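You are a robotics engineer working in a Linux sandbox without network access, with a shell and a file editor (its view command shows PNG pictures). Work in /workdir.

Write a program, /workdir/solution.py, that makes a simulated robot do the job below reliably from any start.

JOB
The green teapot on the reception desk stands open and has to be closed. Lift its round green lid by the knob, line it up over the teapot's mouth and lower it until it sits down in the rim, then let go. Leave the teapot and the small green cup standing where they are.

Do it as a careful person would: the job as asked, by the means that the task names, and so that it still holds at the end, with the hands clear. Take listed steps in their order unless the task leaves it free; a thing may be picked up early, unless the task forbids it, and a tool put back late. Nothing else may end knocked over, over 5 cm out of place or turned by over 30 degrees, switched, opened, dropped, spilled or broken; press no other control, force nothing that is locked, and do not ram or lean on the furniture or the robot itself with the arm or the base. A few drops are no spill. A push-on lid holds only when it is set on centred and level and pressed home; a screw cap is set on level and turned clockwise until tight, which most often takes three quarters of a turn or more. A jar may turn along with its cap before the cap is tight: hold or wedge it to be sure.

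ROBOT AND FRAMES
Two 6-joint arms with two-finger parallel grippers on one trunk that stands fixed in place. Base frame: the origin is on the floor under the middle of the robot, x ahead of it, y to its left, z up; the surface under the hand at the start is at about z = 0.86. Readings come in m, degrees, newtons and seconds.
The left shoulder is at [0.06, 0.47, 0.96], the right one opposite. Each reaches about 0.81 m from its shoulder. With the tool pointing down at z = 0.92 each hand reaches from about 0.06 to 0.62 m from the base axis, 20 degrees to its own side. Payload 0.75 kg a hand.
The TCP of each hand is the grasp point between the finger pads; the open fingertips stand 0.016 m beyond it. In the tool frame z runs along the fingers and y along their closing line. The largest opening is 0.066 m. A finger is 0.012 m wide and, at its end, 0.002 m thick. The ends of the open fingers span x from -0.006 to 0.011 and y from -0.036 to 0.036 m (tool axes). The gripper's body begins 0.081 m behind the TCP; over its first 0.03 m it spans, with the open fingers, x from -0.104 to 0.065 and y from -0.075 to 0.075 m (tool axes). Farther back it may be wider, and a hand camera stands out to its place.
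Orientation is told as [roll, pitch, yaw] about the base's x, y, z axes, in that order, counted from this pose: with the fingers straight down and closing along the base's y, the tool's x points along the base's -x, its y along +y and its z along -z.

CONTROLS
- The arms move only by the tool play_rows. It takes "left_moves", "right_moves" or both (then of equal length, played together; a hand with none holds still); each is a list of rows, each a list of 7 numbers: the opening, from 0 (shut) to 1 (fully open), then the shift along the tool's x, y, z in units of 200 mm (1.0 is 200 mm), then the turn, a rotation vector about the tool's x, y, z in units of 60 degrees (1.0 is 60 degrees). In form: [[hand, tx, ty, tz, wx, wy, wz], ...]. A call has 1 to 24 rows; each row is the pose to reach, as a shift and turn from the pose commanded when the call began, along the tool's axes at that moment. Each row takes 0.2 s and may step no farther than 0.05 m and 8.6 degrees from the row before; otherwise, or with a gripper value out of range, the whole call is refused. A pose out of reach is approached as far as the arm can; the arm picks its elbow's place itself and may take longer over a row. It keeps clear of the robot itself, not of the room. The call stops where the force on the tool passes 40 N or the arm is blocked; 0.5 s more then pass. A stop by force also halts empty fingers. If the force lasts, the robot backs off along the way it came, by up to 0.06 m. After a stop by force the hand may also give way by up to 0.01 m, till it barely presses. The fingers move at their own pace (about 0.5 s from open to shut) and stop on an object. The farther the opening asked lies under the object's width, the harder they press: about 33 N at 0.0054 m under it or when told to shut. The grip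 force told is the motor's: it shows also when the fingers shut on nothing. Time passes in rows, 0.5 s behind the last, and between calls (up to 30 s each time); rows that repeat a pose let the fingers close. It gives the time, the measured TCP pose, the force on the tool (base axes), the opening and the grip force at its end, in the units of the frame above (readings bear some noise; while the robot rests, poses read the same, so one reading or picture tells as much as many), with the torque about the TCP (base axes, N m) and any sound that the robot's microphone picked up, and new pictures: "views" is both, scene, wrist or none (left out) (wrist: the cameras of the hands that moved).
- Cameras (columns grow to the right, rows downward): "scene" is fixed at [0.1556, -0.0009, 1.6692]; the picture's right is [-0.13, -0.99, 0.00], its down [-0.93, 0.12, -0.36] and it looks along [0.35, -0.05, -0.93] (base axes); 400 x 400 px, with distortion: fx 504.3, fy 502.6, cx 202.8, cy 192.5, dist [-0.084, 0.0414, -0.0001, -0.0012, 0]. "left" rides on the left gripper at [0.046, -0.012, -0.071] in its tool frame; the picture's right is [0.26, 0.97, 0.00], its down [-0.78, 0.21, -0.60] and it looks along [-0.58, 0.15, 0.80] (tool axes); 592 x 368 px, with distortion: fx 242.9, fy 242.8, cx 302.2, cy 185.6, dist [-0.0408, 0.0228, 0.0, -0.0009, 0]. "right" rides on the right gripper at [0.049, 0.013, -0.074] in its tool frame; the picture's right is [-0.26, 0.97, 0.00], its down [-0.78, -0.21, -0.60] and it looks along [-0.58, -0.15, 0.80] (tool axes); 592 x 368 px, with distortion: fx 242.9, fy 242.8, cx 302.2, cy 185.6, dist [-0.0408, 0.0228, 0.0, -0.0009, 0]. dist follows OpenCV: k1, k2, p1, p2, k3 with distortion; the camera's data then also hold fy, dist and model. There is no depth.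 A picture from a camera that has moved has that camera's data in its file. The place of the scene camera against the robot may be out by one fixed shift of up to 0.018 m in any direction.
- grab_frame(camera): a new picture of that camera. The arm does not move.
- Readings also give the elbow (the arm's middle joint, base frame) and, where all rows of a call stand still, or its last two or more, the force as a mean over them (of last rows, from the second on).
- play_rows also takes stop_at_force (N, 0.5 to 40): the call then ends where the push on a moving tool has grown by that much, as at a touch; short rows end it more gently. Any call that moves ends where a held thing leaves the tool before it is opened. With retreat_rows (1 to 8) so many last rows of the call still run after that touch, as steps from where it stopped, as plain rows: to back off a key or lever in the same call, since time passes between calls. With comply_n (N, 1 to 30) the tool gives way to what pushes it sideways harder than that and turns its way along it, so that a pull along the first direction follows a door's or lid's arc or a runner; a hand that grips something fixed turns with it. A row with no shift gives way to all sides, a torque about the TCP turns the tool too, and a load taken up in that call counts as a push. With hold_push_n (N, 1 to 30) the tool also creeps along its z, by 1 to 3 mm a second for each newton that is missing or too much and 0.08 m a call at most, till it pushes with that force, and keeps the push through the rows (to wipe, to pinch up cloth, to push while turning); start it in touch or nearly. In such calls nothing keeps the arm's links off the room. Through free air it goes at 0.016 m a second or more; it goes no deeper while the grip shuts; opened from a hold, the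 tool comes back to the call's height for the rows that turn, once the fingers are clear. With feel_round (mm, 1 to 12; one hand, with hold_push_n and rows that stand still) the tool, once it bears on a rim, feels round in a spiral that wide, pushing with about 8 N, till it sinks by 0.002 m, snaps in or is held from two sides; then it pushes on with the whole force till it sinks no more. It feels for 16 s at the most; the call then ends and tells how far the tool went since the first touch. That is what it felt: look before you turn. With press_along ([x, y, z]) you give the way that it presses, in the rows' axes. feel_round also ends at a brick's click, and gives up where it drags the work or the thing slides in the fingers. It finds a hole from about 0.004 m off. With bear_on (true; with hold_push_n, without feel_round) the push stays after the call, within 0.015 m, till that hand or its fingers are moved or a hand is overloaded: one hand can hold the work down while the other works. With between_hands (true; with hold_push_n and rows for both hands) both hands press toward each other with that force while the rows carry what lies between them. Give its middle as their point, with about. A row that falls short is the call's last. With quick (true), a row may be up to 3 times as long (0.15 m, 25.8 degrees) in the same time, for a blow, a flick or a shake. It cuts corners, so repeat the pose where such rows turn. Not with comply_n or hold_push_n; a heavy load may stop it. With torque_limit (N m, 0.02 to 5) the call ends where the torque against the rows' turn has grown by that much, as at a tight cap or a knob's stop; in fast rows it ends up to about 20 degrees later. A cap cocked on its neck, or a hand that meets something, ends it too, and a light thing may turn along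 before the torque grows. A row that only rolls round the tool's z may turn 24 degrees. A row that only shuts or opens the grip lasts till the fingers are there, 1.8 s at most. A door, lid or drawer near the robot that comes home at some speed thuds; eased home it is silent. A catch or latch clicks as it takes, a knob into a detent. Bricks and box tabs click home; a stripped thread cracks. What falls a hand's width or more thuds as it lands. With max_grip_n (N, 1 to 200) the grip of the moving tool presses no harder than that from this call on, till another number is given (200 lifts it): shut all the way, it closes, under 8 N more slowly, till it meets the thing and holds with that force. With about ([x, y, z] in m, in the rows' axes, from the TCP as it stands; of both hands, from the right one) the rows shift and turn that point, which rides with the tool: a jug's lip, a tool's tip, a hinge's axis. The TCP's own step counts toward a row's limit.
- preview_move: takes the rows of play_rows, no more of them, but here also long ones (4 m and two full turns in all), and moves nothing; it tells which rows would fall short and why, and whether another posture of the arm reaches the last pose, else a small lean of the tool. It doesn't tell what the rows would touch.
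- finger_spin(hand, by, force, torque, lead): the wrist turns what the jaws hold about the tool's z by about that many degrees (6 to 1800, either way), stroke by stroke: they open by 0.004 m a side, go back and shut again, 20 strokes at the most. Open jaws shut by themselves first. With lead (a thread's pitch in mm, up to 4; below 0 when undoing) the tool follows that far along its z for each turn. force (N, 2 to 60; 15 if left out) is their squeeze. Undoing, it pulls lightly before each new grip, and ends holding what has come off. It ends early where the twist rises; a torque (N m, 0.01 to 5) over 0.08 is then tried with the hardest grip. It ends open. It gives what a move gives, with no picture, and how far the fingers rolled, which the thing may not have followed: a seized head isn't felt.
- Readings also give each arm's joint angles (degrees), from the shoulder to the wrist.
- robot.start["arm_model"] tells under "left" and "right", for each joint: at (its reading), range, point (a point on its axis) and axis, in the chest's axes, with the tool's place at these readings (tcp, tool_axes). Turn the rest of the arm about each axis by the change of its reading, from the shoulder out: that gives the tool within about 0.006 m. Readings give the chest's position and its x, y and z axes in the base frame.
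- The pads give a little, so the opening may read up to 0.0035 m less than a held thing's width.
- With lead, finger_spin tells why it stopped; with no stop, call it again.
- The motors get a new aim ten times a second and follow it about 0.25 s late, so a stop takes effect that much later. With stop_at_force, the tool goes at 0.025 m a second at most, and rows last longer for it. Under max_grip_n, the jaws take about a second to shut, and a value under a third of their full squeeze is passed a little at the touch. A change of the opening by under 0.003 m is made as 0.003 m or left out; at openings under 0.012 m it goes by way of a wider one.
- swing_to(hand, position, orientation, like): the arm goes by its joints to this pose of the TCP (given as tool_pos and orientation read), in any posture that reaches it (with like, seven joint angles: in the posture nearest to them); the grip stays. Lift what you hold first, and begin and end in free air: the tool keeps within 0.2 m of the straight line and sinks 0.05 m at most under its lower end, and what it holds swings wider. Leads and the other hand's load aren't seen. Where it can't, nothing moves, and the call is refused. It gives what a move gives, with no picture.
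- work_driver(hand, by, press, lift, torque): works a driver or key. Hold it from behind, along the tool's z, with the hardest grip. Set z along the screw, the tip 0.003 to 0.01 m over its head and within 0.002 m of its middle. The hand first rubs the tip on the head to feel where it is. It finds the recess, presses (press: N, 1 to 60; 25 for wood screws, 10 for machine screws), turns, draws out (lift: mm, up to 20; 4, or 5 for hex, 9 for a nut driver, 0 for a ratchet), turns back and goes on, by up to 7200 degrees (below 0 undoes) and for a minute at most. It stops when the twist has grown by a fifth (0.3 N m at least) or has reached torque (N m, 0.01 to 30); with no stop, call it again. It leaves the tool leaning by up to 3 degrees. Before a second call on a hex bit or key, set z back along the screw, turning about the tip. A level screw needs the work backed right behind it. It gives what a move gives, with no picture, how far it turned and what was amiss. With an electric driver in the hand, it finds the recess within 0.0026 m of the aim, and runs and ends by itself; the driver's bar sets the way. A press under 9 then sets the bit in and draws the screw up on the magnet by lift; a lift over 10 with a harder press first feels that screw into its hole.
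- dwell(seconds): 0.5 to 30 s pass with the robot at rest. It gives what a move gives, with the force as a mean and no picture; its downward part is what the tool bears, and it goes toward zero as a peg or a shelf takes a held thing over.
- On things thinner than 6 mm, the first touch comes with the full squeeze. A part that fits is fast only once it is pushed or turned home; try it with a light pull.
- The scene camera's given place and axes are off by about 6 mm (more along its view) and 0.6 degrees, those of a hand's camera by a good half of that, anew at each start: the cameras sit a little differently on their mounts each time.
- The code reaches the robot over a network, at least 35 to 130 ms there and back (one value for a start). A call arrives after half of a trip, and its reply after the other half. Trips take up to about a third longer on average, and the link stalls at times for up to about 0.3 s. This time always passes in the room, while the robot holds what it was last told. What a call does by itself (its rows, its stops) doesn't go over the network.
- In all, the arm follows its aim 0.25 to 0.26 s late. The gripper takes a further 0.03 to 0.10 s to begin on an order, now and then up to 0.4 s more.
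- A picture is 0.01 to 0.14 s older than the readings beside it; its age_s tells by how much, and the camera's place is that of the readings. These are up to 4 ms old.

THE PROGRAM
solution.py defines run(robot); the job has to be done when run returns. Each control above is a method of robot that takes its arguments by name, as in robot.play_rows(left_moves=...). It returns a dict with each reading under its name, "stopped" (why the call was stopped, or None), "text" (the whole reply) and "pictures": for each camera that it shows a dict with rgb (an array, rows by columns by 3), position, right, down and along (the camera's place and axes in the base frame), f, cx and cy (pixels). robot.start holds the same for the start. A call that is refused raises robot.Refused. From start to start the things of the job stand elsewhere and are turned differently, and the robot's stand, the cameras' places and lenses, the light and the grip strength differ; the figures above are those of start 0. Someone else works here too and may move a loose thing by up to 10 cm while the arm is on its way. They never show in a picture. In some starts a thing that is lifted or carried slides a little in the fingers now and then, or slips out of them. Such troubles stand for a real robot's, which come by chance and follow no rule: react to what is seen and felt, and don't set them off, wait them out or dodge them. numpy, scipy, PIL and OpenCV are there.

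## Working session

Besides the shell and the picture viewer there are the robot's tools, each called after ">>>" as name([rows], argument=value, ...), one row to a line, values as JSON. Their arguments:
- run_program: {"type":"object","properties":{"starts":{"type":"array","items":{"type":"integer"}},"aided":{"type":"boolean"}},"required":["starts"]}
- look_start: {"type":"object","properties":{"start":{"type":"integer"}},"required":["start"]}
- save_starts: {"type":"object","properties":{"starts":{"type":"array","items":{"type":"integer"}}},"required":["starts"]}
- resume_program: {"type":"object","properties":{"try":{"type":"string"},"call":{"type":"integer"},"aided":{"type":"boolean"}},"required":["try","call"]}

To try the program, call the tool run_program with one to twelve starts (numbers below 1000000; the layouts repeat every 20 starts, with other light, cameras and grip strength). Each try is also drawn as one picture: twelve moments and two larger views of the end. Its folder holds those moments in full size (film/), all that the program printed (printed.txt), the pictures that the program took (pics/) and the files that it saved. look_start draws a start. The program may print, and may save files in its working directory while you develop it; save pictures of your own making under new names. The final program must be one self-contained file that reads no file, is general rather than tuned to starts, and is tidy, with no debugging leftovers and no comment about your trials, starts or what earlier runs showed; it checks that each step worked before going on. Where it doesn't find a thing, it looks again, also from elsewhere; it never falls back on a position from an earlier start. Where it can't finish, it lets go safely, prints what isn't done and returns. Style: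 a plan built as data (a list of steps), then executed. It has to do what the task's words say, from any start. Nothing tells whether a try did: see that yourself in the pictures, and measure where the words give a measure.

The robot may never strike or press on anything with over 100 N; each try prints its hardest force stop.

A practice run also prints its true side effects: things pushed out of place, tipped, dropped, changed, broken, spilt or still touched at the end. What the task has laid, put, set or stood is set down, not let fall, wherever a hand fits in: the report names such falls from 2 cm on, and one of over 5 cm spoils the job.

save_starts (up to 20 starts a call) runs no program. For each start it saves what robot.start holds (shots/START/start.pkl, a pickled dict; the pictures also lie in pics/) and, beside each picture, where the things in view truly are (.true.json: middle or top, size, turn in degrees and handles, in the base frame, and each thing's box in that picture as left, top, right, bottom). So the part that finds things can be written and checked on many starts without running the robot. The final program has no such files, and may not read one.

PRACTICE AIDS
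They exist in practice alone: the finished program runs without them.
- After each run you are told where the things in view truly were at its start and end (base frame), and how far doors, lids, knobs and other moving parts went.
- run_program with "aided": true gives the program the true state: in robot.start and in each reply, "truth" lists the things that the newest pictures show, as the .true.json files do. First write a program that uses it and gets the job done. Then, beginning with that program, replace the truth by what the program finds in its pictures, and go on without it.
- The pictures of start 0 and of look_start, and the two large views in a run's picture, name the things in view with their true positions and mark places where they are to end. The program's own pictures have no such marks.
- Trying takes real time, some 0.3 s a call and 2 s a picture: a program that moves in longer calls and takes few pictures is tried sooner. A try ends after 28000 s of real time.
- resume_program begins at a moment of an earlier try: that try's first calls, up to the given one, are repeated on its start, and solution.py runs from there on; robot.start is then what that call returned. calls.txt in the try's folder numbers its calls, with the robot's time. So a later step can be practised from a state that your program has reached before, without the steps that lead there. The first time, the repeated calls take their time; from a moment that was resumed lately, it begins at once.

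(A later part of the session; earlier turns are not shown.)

View /workdir/pics/z.png

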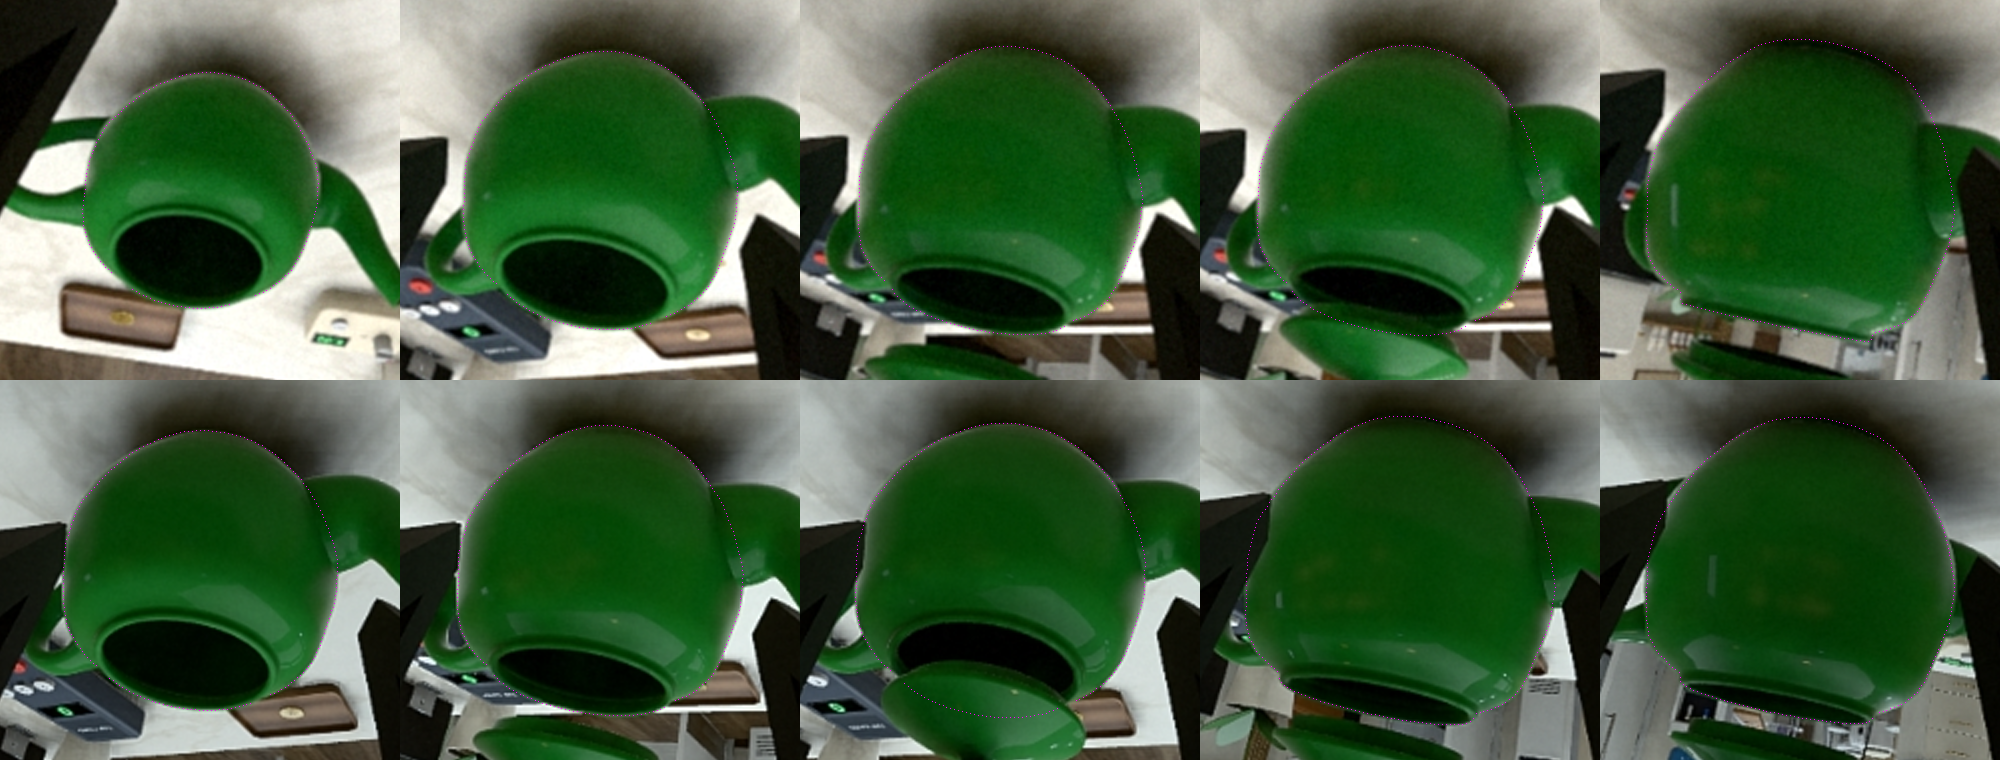

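```bash
cd /workdir && wc -l src/*.py dev/*.py && cat build.sh && cat src/a_vision.py
```

```text
   310 src/a_vision.py
   163 src/b_arm.py
    76 src/c_plan.py
   417 src/d_job.py
    52 dev/base.py
    72 dev/cal.py
    47 dev/cal2.py
    38 dev/cal3.py
    20 dev/dv.py
    21 dev/e1.py
    21 dev/e2.py
    19 dev/e3.py
    53 dev/e4.py
    60 dev/e5.py
    17 dev/kin.py
    11 dev/mont.py
   966 dev/sol.py
    37 dev/spy.py
    10 dev/t1.py
    13 dev/t2.py
    19 dev/t3.py
    21 dev/t4.py
     8 dev/t5.py
    11 dev/t6.py
    11 dev/t7.py
    17 dev/t8.py
    33 dev/vis0.py
  2543 total
#!/bin/bash
cd /workdir; cat src/a_vision.py src/b_arm.py src/c_plan.py src/d_job.py > dev/sol.py; cat dev/sol.py "$@" > solution.py; python3 -m py_compile solution.py
"""Closes the green teapot: one hand carries the lid by its knob, the other hand's camera watches."""
from collections import namedtuple
from contextlib import suppress
from itertools import product

import cv2
import numpy as np
from scipy import ndimage
from scipy.spatial.distance import cdist
from scipy.spatial.transform import Rotation

UP = np.array([0.0, 0.0, 1.0])
DESK_Z = 0.86

# Lid and pot are bodies of revolution: convex parts, each a list of (radius, height) in mm.
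LID_PROFILE = (
    [(42.3, 8.0), (43.0, 9.1), (42.3, 10.2), (37, 12.9), (29, 17.0), (19, 20.3), (6, 22.0)],
    [(5.0, 21.0), (5.0, 35.4)],
    [(6.1, 30.4), (8.8, 32.9), (9.5, 35.4), (8.9, 38.2), (6.7, 40.0)],
    [(36.0, 0.0), (36.0, 8.5)])
POT_PROFILE = (
    [(47.4, 3), (55.0, 14), (61.9, 28), (66.6, 42), (70.0, 56), (69.4, 70),
     (65.4, 85), (62.8, 95), (60.2, 101), (55.9, 106), (49.3, 110), (42.0, 113.5)],
    [(42.7, 111), (42.7, 116), (41.7, 117)])
KNOB_HEIGHT = 0.0354
KNOB_WIDTH = 0.019
SKIRT_HEIGHT = 0.008
POT_SPAN = 0.14  # spout and handle lie this near to the pot's axis
CLUTTER_HEIGHT = 0.055  # taken for the cup and the other small things on the desk
RIM_HEIGHT = 0.117
MOUTH_RADIUS = 0.0395

# The outline of an open finger's end as its hand's camera sees it (tool axes, mm).
FINGER_END = np.array([(11.9, 44.9, -4.0), (8.8, 33.1, 16.0), (-1.4, 33.0, 16.0), (-8.5, 34.9, -4.0)])


# ---------------------------------------------------------------- geometry

def unit(v):
    return v / (np.linalg.norm(v, axis=-1, keepdims=True) + 1e-12)


def turn(rotvec):
    return Rotation.from_rotvec(rotvec).as_matrix()


def rotvec_of(matrix):
    return Rotation.from_matrix(matrix).as_rotvec()


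def angle_between(a, b):
    return np.degrees(np.arctan2(np.linalg.norm(np.cross(a, b)), a @ b))


def turn_onto(a, b):
    """The shortest rotation that takes direction a to direction b."""
    return turn(unit(np.cross(a, b)) * np.radians(angle_between(a, b)))


def ring(radius, height=0.0, count=72):
    a = np.linspace(0, 2 * np.pi, count, endpoint=False)
    return np.column_stack([radius * np.cos(a), radius * np.sin(a), np.full(count, height)])


# ---------------------------------------------------------------- seeing

class Picture:
    """A picture with its camera, and maps of what is green and what is dark in it."""

    def __init__(self, data, shift=0.0):
        self.position = np.asarray(data["position"], float) + shift
        self.axes = turn(rotvec_of(np.column_stack([data["right"], data["down"], data["along"]])))
        self.focal = np.array([data["f"], data.get("fy", data["f"])])
        self.centre = np.array([data["cx"], data["cy"]])
        self.dist = np.asarray(data.get("dist", np.zeros(5)), float)
        self.rgb = cv2.GaussianBlur(np.asarray(data["rgb"], np.float32), (0, 0), 0.7)
        red, green, blue = self.rgb.transpose(2, 0, 1)
        self.purity = (green - np.maximum(red, blue)) / (green + 12)
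        self.green = np.clip((self.purity - 0.08) / 0.2, 0, 1)
        self.dark = np.clip((75 - self.rgb.max(axis=2)) / 30, 0, 1) * (1 - self.green)

    def project(self, points):
        local = (points - self.position) @ self.axes
        x, y = np.moveaxis(local[..., :2] / np.maximum(local[..., 2:], 0.005), -1, 0)
        k1, k2, p1, p2, k3 = self.dist
        rr = np.minimum(x * x + y * y, 4.0)
        radial = 1 + rr * (k1 + rr * (k2 + rr * k3))
        bent = np.stack([x * radial + 2 * p1 * x * y + p2 * (rr + 2 * x * x),
                         y * radial + 2 * p2 * x * y + p1 * (rr + 2 * y * y)], axis=-1)
        return bent * self.focal + self.centre

    def on_level(self, pixel, z):
        """Where the ray of a pixel meets the height z, or None."""
        plain = ((np.asarray(pixel, float) - self.centre) / self.focal).reshape(1, 1, 2)
        ray = self.axes @ np.append(cv2.undistortPoints(plain, np.eye(3), self.dist), 1.0)
        length = (z - self.position[2]) / ray[2]
        return self.position + length * ray if 0 < length < 2 else None

    def shows(self, pixels, margin=0):
        size = np.array(self.green.shape[::-1])
        return np.all((pixels >= margin) & (pixels <= size - 1 - margin), axis=-1)

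    @staticmethod
    def sample(image, pixels):
        at = np.clip(pixels, -1000, 3000).astype(np.float32)
        return cv2.remap(image, at, None, cv2.INTER_LINEAR, borderMode=cv2.BORDER_REPLICATE)

    def edges(self, inside, pixels, normals, reach):
        """Along each normal, the offset and strength of the edge where the map `inside` ends."""
        offsets = np.arange(-reach - 4, reach + 4.1, 0.5)
        lines = pixels[:, None] + normals[:, None] * offsets[:, None]
        colour, member = self.sample(self.rgb, lines), self.sample(inside, lines)
        slope = np.linalg.norm(colour[:, 10:-6] - colour[:, 6:-10], axis=2)
        drop = (member[:, 1:-15] + member[:, 5:-11] - member[:, 12:-4] - member[:, 14:-2]) / 2
        score = np.sqrt(slope) * np.clip(drop, 0, 0.6)
        best = score.argmax(axis=1)
        rows, offsets = np.arange(len(best)), offsets[8:-8]
        near = slope * (np.abs(offsets - offsets[best, None]) <= 1.5)
        peak = np.clip(near - 0.7 * near.max(axis=1, keepdims=True), 0, None) + 1e-9
        strength = np.clip(drop[rows, best] * 4 - 0.8, 0, 1) * np.clip(slope[rows, best] / 30, 0, 1)
        return peak @ offsets / peak.sum(axis=1), strength * self.shows(pixels, 4)


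class Shape:
    """A body of revolution; its place is the middle of its foot and the direction of its axis."""

    def __init__(self, profile):
        self.parts = [np.vstack([ring(r, z) for r, z in part]) / 1000 for part in profile]
        self.radius, self.waist = np.array(max(profile[0])) / 1000

    def outline(self, picture, foot, axis, spacing=2.0):
        """Points of the body that lie on its outline in the picture, and the outline's normals."""
        hulls = []
        for part in self.parts:
            points = part @ turn_onto(UP, axis).T + foot
            pixels = picture.project(points)
            corner = cv2.convexHull(pixels.astype(np.float32), returnPoints=False)[:, 0]
            corner = np.append(corner, corner[0])
            sides = np.diff(pixels[corner], axis=0)
            normals = unit(sides[:, ::-1] * [1, -1])
            along = np.append(0, np.cumsum(np.linalg.norm(sides, axis=1) + 1e-9))
            at = np.linspace(0, along[-1], int(np.clip(along[-1] / spacing, 4, 250)), endpoint=False)
            samples = np.column_stack([np.interp(at, along, c) for c in points[corner].T])
            hulls.append((samples, normals[np.searchsorted(along, at, "right") - 1],
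                          normals, np.sum(normals * pixels[corner[:-1]], axis=1)))
        points = np.vstack([hull[0] for hull in hulls])
        pixels = picture.project(points)
        covers = sum((pixels @ normals.T - limits).max(axis=1) < 1.0 for _, _, normals, limits in hulls)
        return points[covers < 2], np.vstack([hull[1] for hull in hulls])[covers < 2]


LID, POT = Shape(LID_PROFILE), Shape(POT_PROFILE)
Fit = namedtuple("Fit", "foot axis match")


def rough_place(picture, shape, foot, axis, spread, zoom):
    """Slides the shape across the view by up to `spread` m and along it by the share `zoom`."""
    middle = foot + axis * shape.waist
    sight = middle - picture.position
    across = unit(np.cross(sight, picture.axes[:, 1]))
    grid = np.linspace(-spread, spread, 21)
    a, b, c = [g.reshape(-1, 1) for g in np.meshgrid(grid, grid, np.linspace(-zoom, zoom, 5))]
    shifts = a * across + b * unit(np.cross(sight, across)) + c * sight
    points, normals = shape.outline(picture, foot, axis)
    some = slice(None, None, max(1, len(points) // 50))
    pixels = picture.project(points[some] + shifts[:, None])
    band = normals[some] * max(2.0, 0.004 * picture.focal[0] / np.linalg.norm(sight))
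    core = picture.project((points[some] + middle) / 2 + shifts[:, None])
    vote = 2 * picture.green + 0.8 * picture.dark - 1
    inner, outer, centre = [picture.sample(vote, at) * picture.shows(at)
                            for at in (pixels - band, pixels + band, core)]
    return foot + shifts[(inner - 0.8 * outer + centre).sum(axis=1).argmax()]


def mouth_edges(picture, foot, axis, reach):
    """The edge between the pot's dark inside and its lighter rim."""
    points = ring(MOUTH_RADIUS, RIM_HEIGHT - 0.0007, 100) @ turn_onto(UP, axis).T + foot
    pixels = picture.project(points)
    normals = unit((np.roll(pixels, 1, axis=0) - np.roll(pixels, -1, axis=0))[:, ::-1] * [1, -1])
    shade = -np.log(picture.rgb[..., 1] + 10)
    offset, strength = picture.edges(shade, pixels, normals, reach)
    from_above = unit(picture.position - points.mean(axis=0)) @ axis > 0.15
    return points, normals, offset, strength * from_above


def fit_shape(picture, shape, foot, axis=UP, lean=1.5, reach=6, open_mouth=False, keep_range=False):
    """Fits the shape's outline to the green edges; `lean` tells how freely the axis may turn."""
    expected = axis
    stiffness = np.array([30, 30, 1e5 if keep_range else 60, *[1 / np.radians(lean)] * 2])
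    sight = turn_onto(UP, unit(foot + axis * shape.waist - picture.position))
    for span in (reach, reach, reach, 4, 4, 3, 3, 3):
        points, normals = shape.outline(picture, foot, axis)
        found = (points, normals, *picture.edges(picture.green, picture.project(points), normals, span))
        if open_mouth:
            found = [np.concatenate(pair) for pair in zip(found, mouth_edges(picture, foot, axis, span))]
        points, normals, offset, strength = found
        pivot, frame = foot + axis * shape.waist, turn_onto(UP, axis)
        motions = [*sight.T, *(np.cross(frame[:, k], points - pivot) for k in (0, 1))]
        slopes = edge_slopes(picture, points, normals, motions)
        prior = np.append(np.zeros(3), (frame.T @ np.cross(axis, expected))[:2])
        step, misfit = robust_step(slopes, offset, strength, stiffness, prior, span / 6)
        axis = turn(frame[:, :2] @ step[3:]) @ axis
        foot = pivot + step[:3] - axis * shape.waist
    core = picture.project((points + pivot) / 2)[None]
    pure = picture.sample(np.clip(picture.purity / 0.33, 0, 1) + picture.dark, core)
    filled = np.mean((pure > 0.75) | ~picture.shows(core))
    return Fit(foot, axis, np.mean((strength > 0.4) & (np.abs(misfit) < 1.0)) * filled)


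def edge_slopes(picture, points, normals, motions):
    """By how many pixels each point moves along its normal, per unit of each motion."""
    pixels = picture.project(points)
    return np.column_stack([np.sum((picture.project(points + 1e-5 * motion) - pixels) * normals, axis=1)
                            for motion in motions]) / 1e-5


def robust_step(slopes, offset, strength, stiffness, prior, scale):
    """The step that best explains the offsets, heedless of stray edges, and what is left of them."""
    misfit = offset
    for width in scale * np.array([6, 4, 2, 1.5, 1, 1]):
        weighted = slopes.T * (strength / (1 + (misfit / width) ** 2))
        step = np.linalg.solve(weighted @ slopes + np.diag(stiffness ** 2),
                               weighted @ offset + stiffness ** 2 * prior)
        misfit = offset - slopes @ step
    return step, misfit


def find_near(picture, shape, foot, axis=UP, spread=0.03, zoom=0.1, **options):
    return fit_shape(picture, shape, rough_place(picture, shape, foot, axis, spread, zoom), axis, **options)


def find_on_desk(picture, shape, **options):
    """The best fit of the shape to any green patch on the desk."""
    depth = cv2.distanceTransform(ndimage.binary_fill_holes(picture.purity > 0.3).astype(np.uint8),
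                                  cv2.DIST_L2, 5)
    best = Fit(None, UP, 0.0)
    for _ in range(8):
        _, width, _, pixel = cv2.minMaxLoc(depth)
        if width < 4:
            break
        cv2.circle(depth, pixel, int(1.5 * width), 0, -1)
        middle = picture.on_level(pixel, DESK_Z + shape.waist)
        if middle is None or np.linalg.norm(middle[:2]) > 1.0:
            continue
        size = width * ((middle - picture.position) @ picture.axes[:, 2]) / picture.focal[0]
        if 0.25 < size / shape.radius < 1.4:
            fit = find_near(picture, shape, middle - UP * shape.waist, UP, 0.7 * shape.radius, 0.04,
                            lean=0.5, **options)
            if fit.match > best.match and abs(fit.foot[2] - DESK_Z) < 0.08:
                best = fit
    return best


def camera_mount_error(picture, position, axes):
    """How far a hand's camera sits off its given place (tool axes), told by the open fingers; or None."""
    points, normals = [], []
    for side in (-1, 1):
        corners = FINGER_END * [1, side, 1] / 1000 @ axes.T + position
        pixels = picture.project(corners)
        for k in range(len(corners) - 1):
            points.append(np.linspace(corners[k], corners[k + 1], 16)[2:-2])
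            normals.append(np.tile(unit((pixels[k] - pixels[k + 1])[::-1] * [side, -side]), (12, 1)))
    points, normals = np.vstack(points), np.vstack(normals)
    grid = np.linspace(-0.012, 0.012, 21)
    shifts = np.stack(np.meshgrid(grid, grid, grid), axis=-1).reshape(-1, 3)
    pixels = picture.project(points + shifts[:, None])
    votes = picture.sample(picture.dark, pixels - 2.5 * normals) - picture.sample(picture.dark, pixels + 2.5 * normals)
    shift = shifts[votes.sum(axis=1).argmax()]
    for _ in range(3):
        offset, strength = picture.edges(picture.dark, picture.project(points + shift), normals, 3)
        slopes = edge_slopes(picture, points + shift, normals, np.eye(3))
        step, misfit = robust_step(slopes, offset, strength, np.full(3, 100.0), np.zeros(3), 0.7)
        shift = shift + step
    seen = ((strength > 0.4) & (np.abs(misfit) < 1.2)).reshape(6, -1).mean(axis=1)
    return -shift @ axes if np.sum(seen > 0.5) >= 5 else None


def standing(picture, shape, fit):
    """The foot of a fitted shape, given that it stands on the desk."""
    middle = fit.foot + fit.axis * shape.waist
    return picture.on_level(picture.project(middle), DESK_Z + shape.waist) - UP * shape.waist


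def map_desk(picture, pot, lid):
    """Points on whatever stands about the pot and the lid, and bare places where the lid could lie."""
    step, middle = 0.01, (pot + lid) / 2
    x, y = np.meshgrid(*[np.arange(-0.35, 0.35, step)] * 2)
    cells = np.stack([x + middle[0], y + middle[1], np.full_like(x, DESK_Z)], axis=-1)
    light = picture.rgb.max(axis=2)
    pale = ((light > 0.66 * np.percentile(light, 90)) & (picture.purity < 0.1)).astype(np.float32)

    def holds(image, height):
        pixels = picture.project(cells + UP * height)
        return (picture.sample(image, pixels) > 0.5) & picture.shows(pixels)

    def around(point, radius):
        return np.linalg.norm((cells - point)[..., :2], axis=-1) < radius

    bare = ndimage.binary_opening(holds(pale, 0.0), iterations=2)
    desk = np.zeros(bare.shape, np.uint8)
    if bare.any():
        cv2.fillConvexPoly(desk, cv2.convexHull(cv2.findNonZero(bare.astype(np.uint8))), 1)
    bare = (desk > 0) & (holds(pale, 0.0) | around(lid, LID.radius + 0.012))
    low = (desk > 0) & ~bare & holds(1 - pale, CLUTTER_HEIGHT / 2)
    things = [cells[ndimage.binary_opening(low)] + UP * CLUTTER_HEIGHT]
    solid = (picture.purity > 0.3).astype(np.float32)
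    cv2.fillConvexPoly(solid, np.int32(picture.project(ring(LID.radius + 0.006, LID.waist) + lid)), 0)
    things += [cells[holds(solid, height) & around(pot, POT_SPAN)] + UP * height for height in (0.05, 0.08, 0.11)]
    room = ndimage.distance_transform_edt(np.pad(bare, 1))[1:-1, 1:-1] * step
    return np.vstack(things), cells[::3, ::3][room[::3, ::3] > LID.radius + 0.025]
```

```bash
cd /workdir && cat src/b_arm.py src/c_plan.py
```

```text
# ---------------------------------------------------------------- moving

Pose = namedtuple("Pose", "position axes")
FINGERS_DOWN = np.diag([-1.0, 1.0, -1.0])
WRIST_TO_TOOL = np.array([[0.0, 0.0, 1.0], [0.0, 1.0, 0.0], [-1.0, 0.0, 0.0]])
PINCH = np.array([0.003, 0.0, 0.0085])  # where the knob's middle lies between the pads (tool axes)
JOINT_GRAIN = np.radians([0.03, 0.05, 0.06, 0.2, 0.1, 0.2])  # smaller joint steps are left out


class Trouble(Exception):
    """A step did not work."""


def tool_axes(heading, tilt):
    """Fingers that close level and lean `tilt` degrees from straight down toward `heading`."""
    return Rotation.from_euler("yz", [-tilt, heading], degrees=True).as_matrix() @ FINGERS_DOWN


def shifted(pose, by):
    return Pose(pose.position + by, pose.axes)


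class Arm:
    """One arm: its kinematics, and moves that take up the play of its soft joints."""

    def __init__(self, robot, side, readings):
        self.robot, self.side, self.readings = robot, side, readings
        model = readings["arm_model"][side]
        points = np.array([model["point"][1], model["point"][3], model["point"][5], model["tcp"]])
        self.shoulder = points[0] + readings["chest position"]
        self.upper, self.fore, self.hand = np.linalg.norm(np.diff(points, axis=0), axis=1)
        self.inward = -np.sign(self.shoulder[1])  # the sign of a heading toward the robot's middle
        self.rest = Pose(np.array([0.25, -0.31 * self.inward, 1.12]), tool_axes(30 * self.inward, 15))
        self.opening = 1.0
        self.forget_play()

    @property
    def pose(self):
        turned = Rotation.from_euler("xyz", self.readings[self.side + "_orientation"], degrees=True)
        return Pose(np.array(self.readings[self.side + "_tool_pos"]), turned.as_matrix() @ FINGERS_DOWN)

    @property
    def width(self):
        return self.readings[self.side + "_gripper_width"]

    def heading_to(self, point):
        return np.degrees(np.arctan2(*(point - self.shoulder)[1::-1]))

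    def joints(self, pose):
        """Waist, upper arm's rise, elbow's bend, forearm's roll, wrist's bend and roll, in radians."""
        wrist = pose.position - self.hand * pose.axes[:, 2] - self.shoulder
        cosine = (wrist @ wrist - self.upper ** 2 - self.fore ** 2) / (2 * self.upper * self.fore)
        bend = np.arccos(np.clip(cosine, -1, 1))
        waist = np.arctan2(wrist[1], wrist[0])
        rise = (np.arctan2(wrist[2], np.hypot(*wrist[:2]))
                + np.arctan2(self.fore * np.sin(bend), self.upper + self.fore * np.cos(bend)))
        forearm = Rotation.from_euler("ZY", [waist, bend - rise]).as_matrix()
        m = forearm.T @ pose.axes @ WRIST_TO_TOOL.T
        return np.array([waist, rise, bend, np.arctan2(m[1, 0], -m[2, 0]),
                         np.arccos(np.clip(m[0, 0], -1, 1)), np.arctan2(m[0, 1], m[0, 2])])

    def pose_at(self, joints):
        waist, rise, bend = joints[:3]
        upper, forearm = Rotation.from_euler("ZY", [[waist, -rise], [waist, bend - rise]]).as_matrix()
        axes = forearm @ Rotation.from_euler("XYX", joints[3:]).as_matrix() @ WRIST_TO_TOOL
        return Pose(self.shoulder + self.upper * upper[:, 0] + self.fore * forearm[:, 0]
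                    + self.hand * axes[:, 2], axes)

    def ease(self, pose):
        """Degrees left to the nearest joint limit, straight elbow or straight wrist."""
        _, rise, bend, roll, wrist, spin = np.degrees(self.joints(pose))
        return min(2 * (rise - 10), bend - 14, 160 - bend, (150 - abs(roll)) / 2,
                   wrist - 12, 2 * (124 - wrist), (165 - abs(spin)) / 2)

    def play(self, joints):
        """How far each joint's aim has to go back before the joint follows; it grows with the load."""
        lever = self.upper * np.cos(joints[1]) + self.fore * np.cos(joints[1] - joints[2])
        return np.radians([0.3, 4.7 * max(lever, 0.2), 1.0, 0.1, 0.4, 0.1])

    def forget_play(self):
        self.slack_up = self.slack_down = 0.3 * self.play(self.joints(self.pose))

    def route(self, target, pace):
        """Joint angles row by row along the straight line, bridging what the arm can't pass."""
        start = self.pose
        shift, twist = target.position - start.position, rotvec_of(target.axes @ start.axes.T)
        count = int(max(np.linalg.norm(shift) / pace, np.degrees(np.linalg.norm(twist)) / 6)) + 1
        path = [self.joints(start)]
        for share in np.arange(1, count + 1) / count:
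            pose = Pose(start.position + share * shift, turn(share * twist) @ start.axes)
            if share == 1 or self.ease(pose) > 3:
                joints = self.joints(pose)
                gap = np.linalg.norm(pose.position - self.pose_at(path[-1]).position)
                rows = int(max(gap / pace, np.degrees(np.abs(joints - path[-1]).max()) / 12)) + 1
                path += list(np.linspace(path[-1], joints, rows + 1)[1:])
        return path[1:]

    def rows(self, aims):
        """The rows of play_rows that lead from the first of these joint aims through the others."""
        poses = [self.pose_at(aims[0])]
        for before, aim in zip(aims, aims[1:]):
            last, pose = poses[-1], self.pose_at(aim)
            count = int(max(np.linalg.norm(pose.position - last.position) / 0.044,
                            np.degrees(np.linalg.norm(rotvec_of(last.axes.T @ pose.axes))) / 7.2)) + 1
            poses += [self.pose_at(joints) for joints in np.linspace(before, aim, count + 1)[1:]]
        origin, axes = poses[0]
        return [[self.opening, *((pose.position - origin) @ axes / 0.2).tolist(),
                 *(np.degrees(rotvec_of(axes.T @ pose.axes)) / 60).tolist()] for pose in poses[1:]]

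    def follow(self, path):
        """Plays a joint path, leading each joint by its play, and learns the play from the result."""
        start = self.joints(self.pose)
        held, turned_at, way, lead, aims = start, start, np.zeros(6), np.zeros(6), [start]
        for joints in path:
            moves = np.abs(joints - held) > JOINT_GRAIN
            new_way = np.where(moves, np.sign(joints - held), way)
            turned_at, way = np.where(new_way != way, held, turned_at), new_way
            lead = (way > 0) * self.slack_up - (way < 0) * self.slack_down
            if len(aims) == 1:
                aims.append(held + lead)
            held = np.where(moves, joints, held)
            aims.append(held + lead)
        rows = self.rows(aims + aims[-1:])
        if len(rows) > 24:
            self.follow(path[:len(path) // 2])
            self.follow(path[len(path) // 2:])
            return
        self.send(rows)
        reached = self.joints(self.pose)
        usual, short = self.play(reached), (held - reached) * way
        moved = (reached - turned_at) * way > JOINT_GRAIN / 2
        play = self.slack_up + self.slack_down
        play = np.where(np.abs(lead) > play / 2, np.clip(play + 0.7 * short, 0.6 * usual, 1.3 * usual), play)
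        if np.abs(reached - start)[:3].max() > np.radians(15):
            play = usual
        ahead = np.where(moved, 0.0, 0.08 * usual)
        self.slack_up = np.where(way > 0, ahead, np.where(way < 0, play - ahead, np.minimum(self.slack_up, play)))
        self.slack_down = play - self.slack_up

    def send(self, rows, **options):
        try:
            reply = self.robot.play_rows(**{self.side + "_moves": rows}, **options)
        except self.robot.Refused as refusal:
            raise Trouble(f"a move of the {self.side} arm was refused: {refusal}") from refusal
        self.readings.update(reply)
        if reply["stopped"] or "out of reach" in reply["text"]:
            self.forget_play()
            raise Trouble(f"the {self.side} arm did not get there: {reply['stopped'] or 'out of reach'}")

    def move(self, target, pace=0.03, within=None):
        """Goes to the target, `pace` m a row; with `within`, corrects until it reads that near."""
        if self.ease(target) < 0:
            raise Trouble(f"the {self.side} arm can't reach {np.round(target.position, 3)}")
        for _ in range(5):
            self.follow(self.route(target, pace))
            if within is None or np.linalg.norm((self.pose.position - target.position) * [1, 1, 0.6]) < within:
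                break

    def grip(self, opening, **options):
        self.opening = opening
        self.send([[opening, 0, 0, 0, 0, 0, 0]] * 3, **options)


# ---------------------------------------------------------------- choosing the way

# The open hand as balls: x, y, z (tool axes) and radius, in mm.
HAND_BALLS = np.array([(3, -36, 8, 9), (3, 36, 8, 9), (2, -42, -20, 15), (2, 42, -20, 15),
                       (0, -50, -55, 22), (0, 50, -55, 22), (0, -50, -100, 30), (0, 50, -100, 30),
                       (0, 0, -105, 35), (48, -12, -72, 20), (48, 12, -72, 20), (-78, 0, -95, 35),
                       (-45, 0, -120, 25), (0, 0, -150, 40), (0, 0, -200, 40)]) / 1000
STANDOFFS = (0.11, 0.055, 0.02, 0.0)  # the hand looks at the knob from these distances
HOVER = 0.038  # the lid's foot travels this far over the rim
SEATED_KNOB = RIM_HEIGHT - SKIRT_HEIGHT + KNOB_HEIGHT
CARRY_Z = DESK_Z + RIM_HEIGHT + HOVER + KNOB_HEIGHT

# One carry of the lid, at one tilt of the hand: to a bare `spot` of the desk, or onto the pot (None).
Leg = namedtuple("Leg", "merit arm tilt pick_heading drop_heading spot")


def pinching(knob, axes, standoff=0.0):
    """The tool's pose with the knob between the pads, or `standoff` short of that and a little higher."""
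    return Pose(knob - axes @ PINCH + standoff * (0.2 * UP - axes[:, 2]), axes)


def at_height(point, z):
    return np.append(point[:2], z)


def hand_balls(pose):
    return HAND_BALLS[:, :3] @ pose.axes.T + pose.position


def clearance(pose, points, radii=0.0):
    gaps = cdist(hand_balls(pose), points) - HAND_BALLS[:, 3:] - radii
    return gaps.min(initial=1.0)


def best_heading(arm, knob, tilt, things):
    """The merit (0 to 1, below 0: unfit) and the heading of the best way to come at a knob."""
    options = []
    for swing in range(-70, 71, 10):
        heading = arm.heading_to(knob) + swing
        axes = tool_axes(heading, tilt)
        poses = [pinching(at_height(knob, CARRY_Z), axes)] + [pinching(knob, axes, s) for s in (0, 0.05, 0.11)]
        merit = min(1.0, (min(arm.ease(pose) for pose in poses) - 14) / 22)
        if merit > 0:
            merit = min(merit, (min(clearance(pose, things) for pose in poses) - 0.006) / 0.025)
        options.append((merit - 0.1 * (heading / 90) ** 2 - 0.1 * (swing / 70) ** 2, heading))
    return max(options)


def best_leg(arm, knob, goal, things, spot=None):
    """The best way for this arm to take the knob to the goal; its merit is below 0 if there is none."""
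    legs = []
    for tilt in range(20, 61, 5):
        merit, drop_heading = best_heading(arm, goal, tilt, things)
        pick_merit, pick_heading = best_heading(arm, knob, tilt, things) if merit > 0 else (merit, 0.0)
        legs.append(Leg(min(merit, pick_merit) * (1 - tilt / 150), arm, tilt, pick_heading, drop_heading, spot))
    return max(legs, key=lambda leg: leg.merit)


def choose_leg(arms, knob, seat, things, spots):
    """Straight onto the pot if one arm reaches both; else to a spot from where the other arm goes on."""
    best = max((best_leg(arm, knob, seat, things) for arm in arms), key=lambda leg: leg.merit)
    if best.merit > 0.08:
        return best
    second, first = sorted(arms, key=lambda arm: np.linalg.norm(seat - arm.shoulder))
    spots = sorted(spots, key=lambda spot: max(np.linalg.norm(spot - arm.shoulder) for arm in arms))
    for spot in spots[:12]:
        rest = spot + UP * KNOB_HEIGHT
        onward = best_leg(second, rest, seat, things).merit
        if onward > max(best.merit, 0.08):
            leg = best_leg(first, knob, rest, things, spot)
            best = max(best, leg._replace(merit=min(leg.merit, onward)), key=lambda leg: leg.merit)
    if best.merit <= 0:
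        raise Trouble("no arm has a clear way to the lid and on to the pot")
    return best
```

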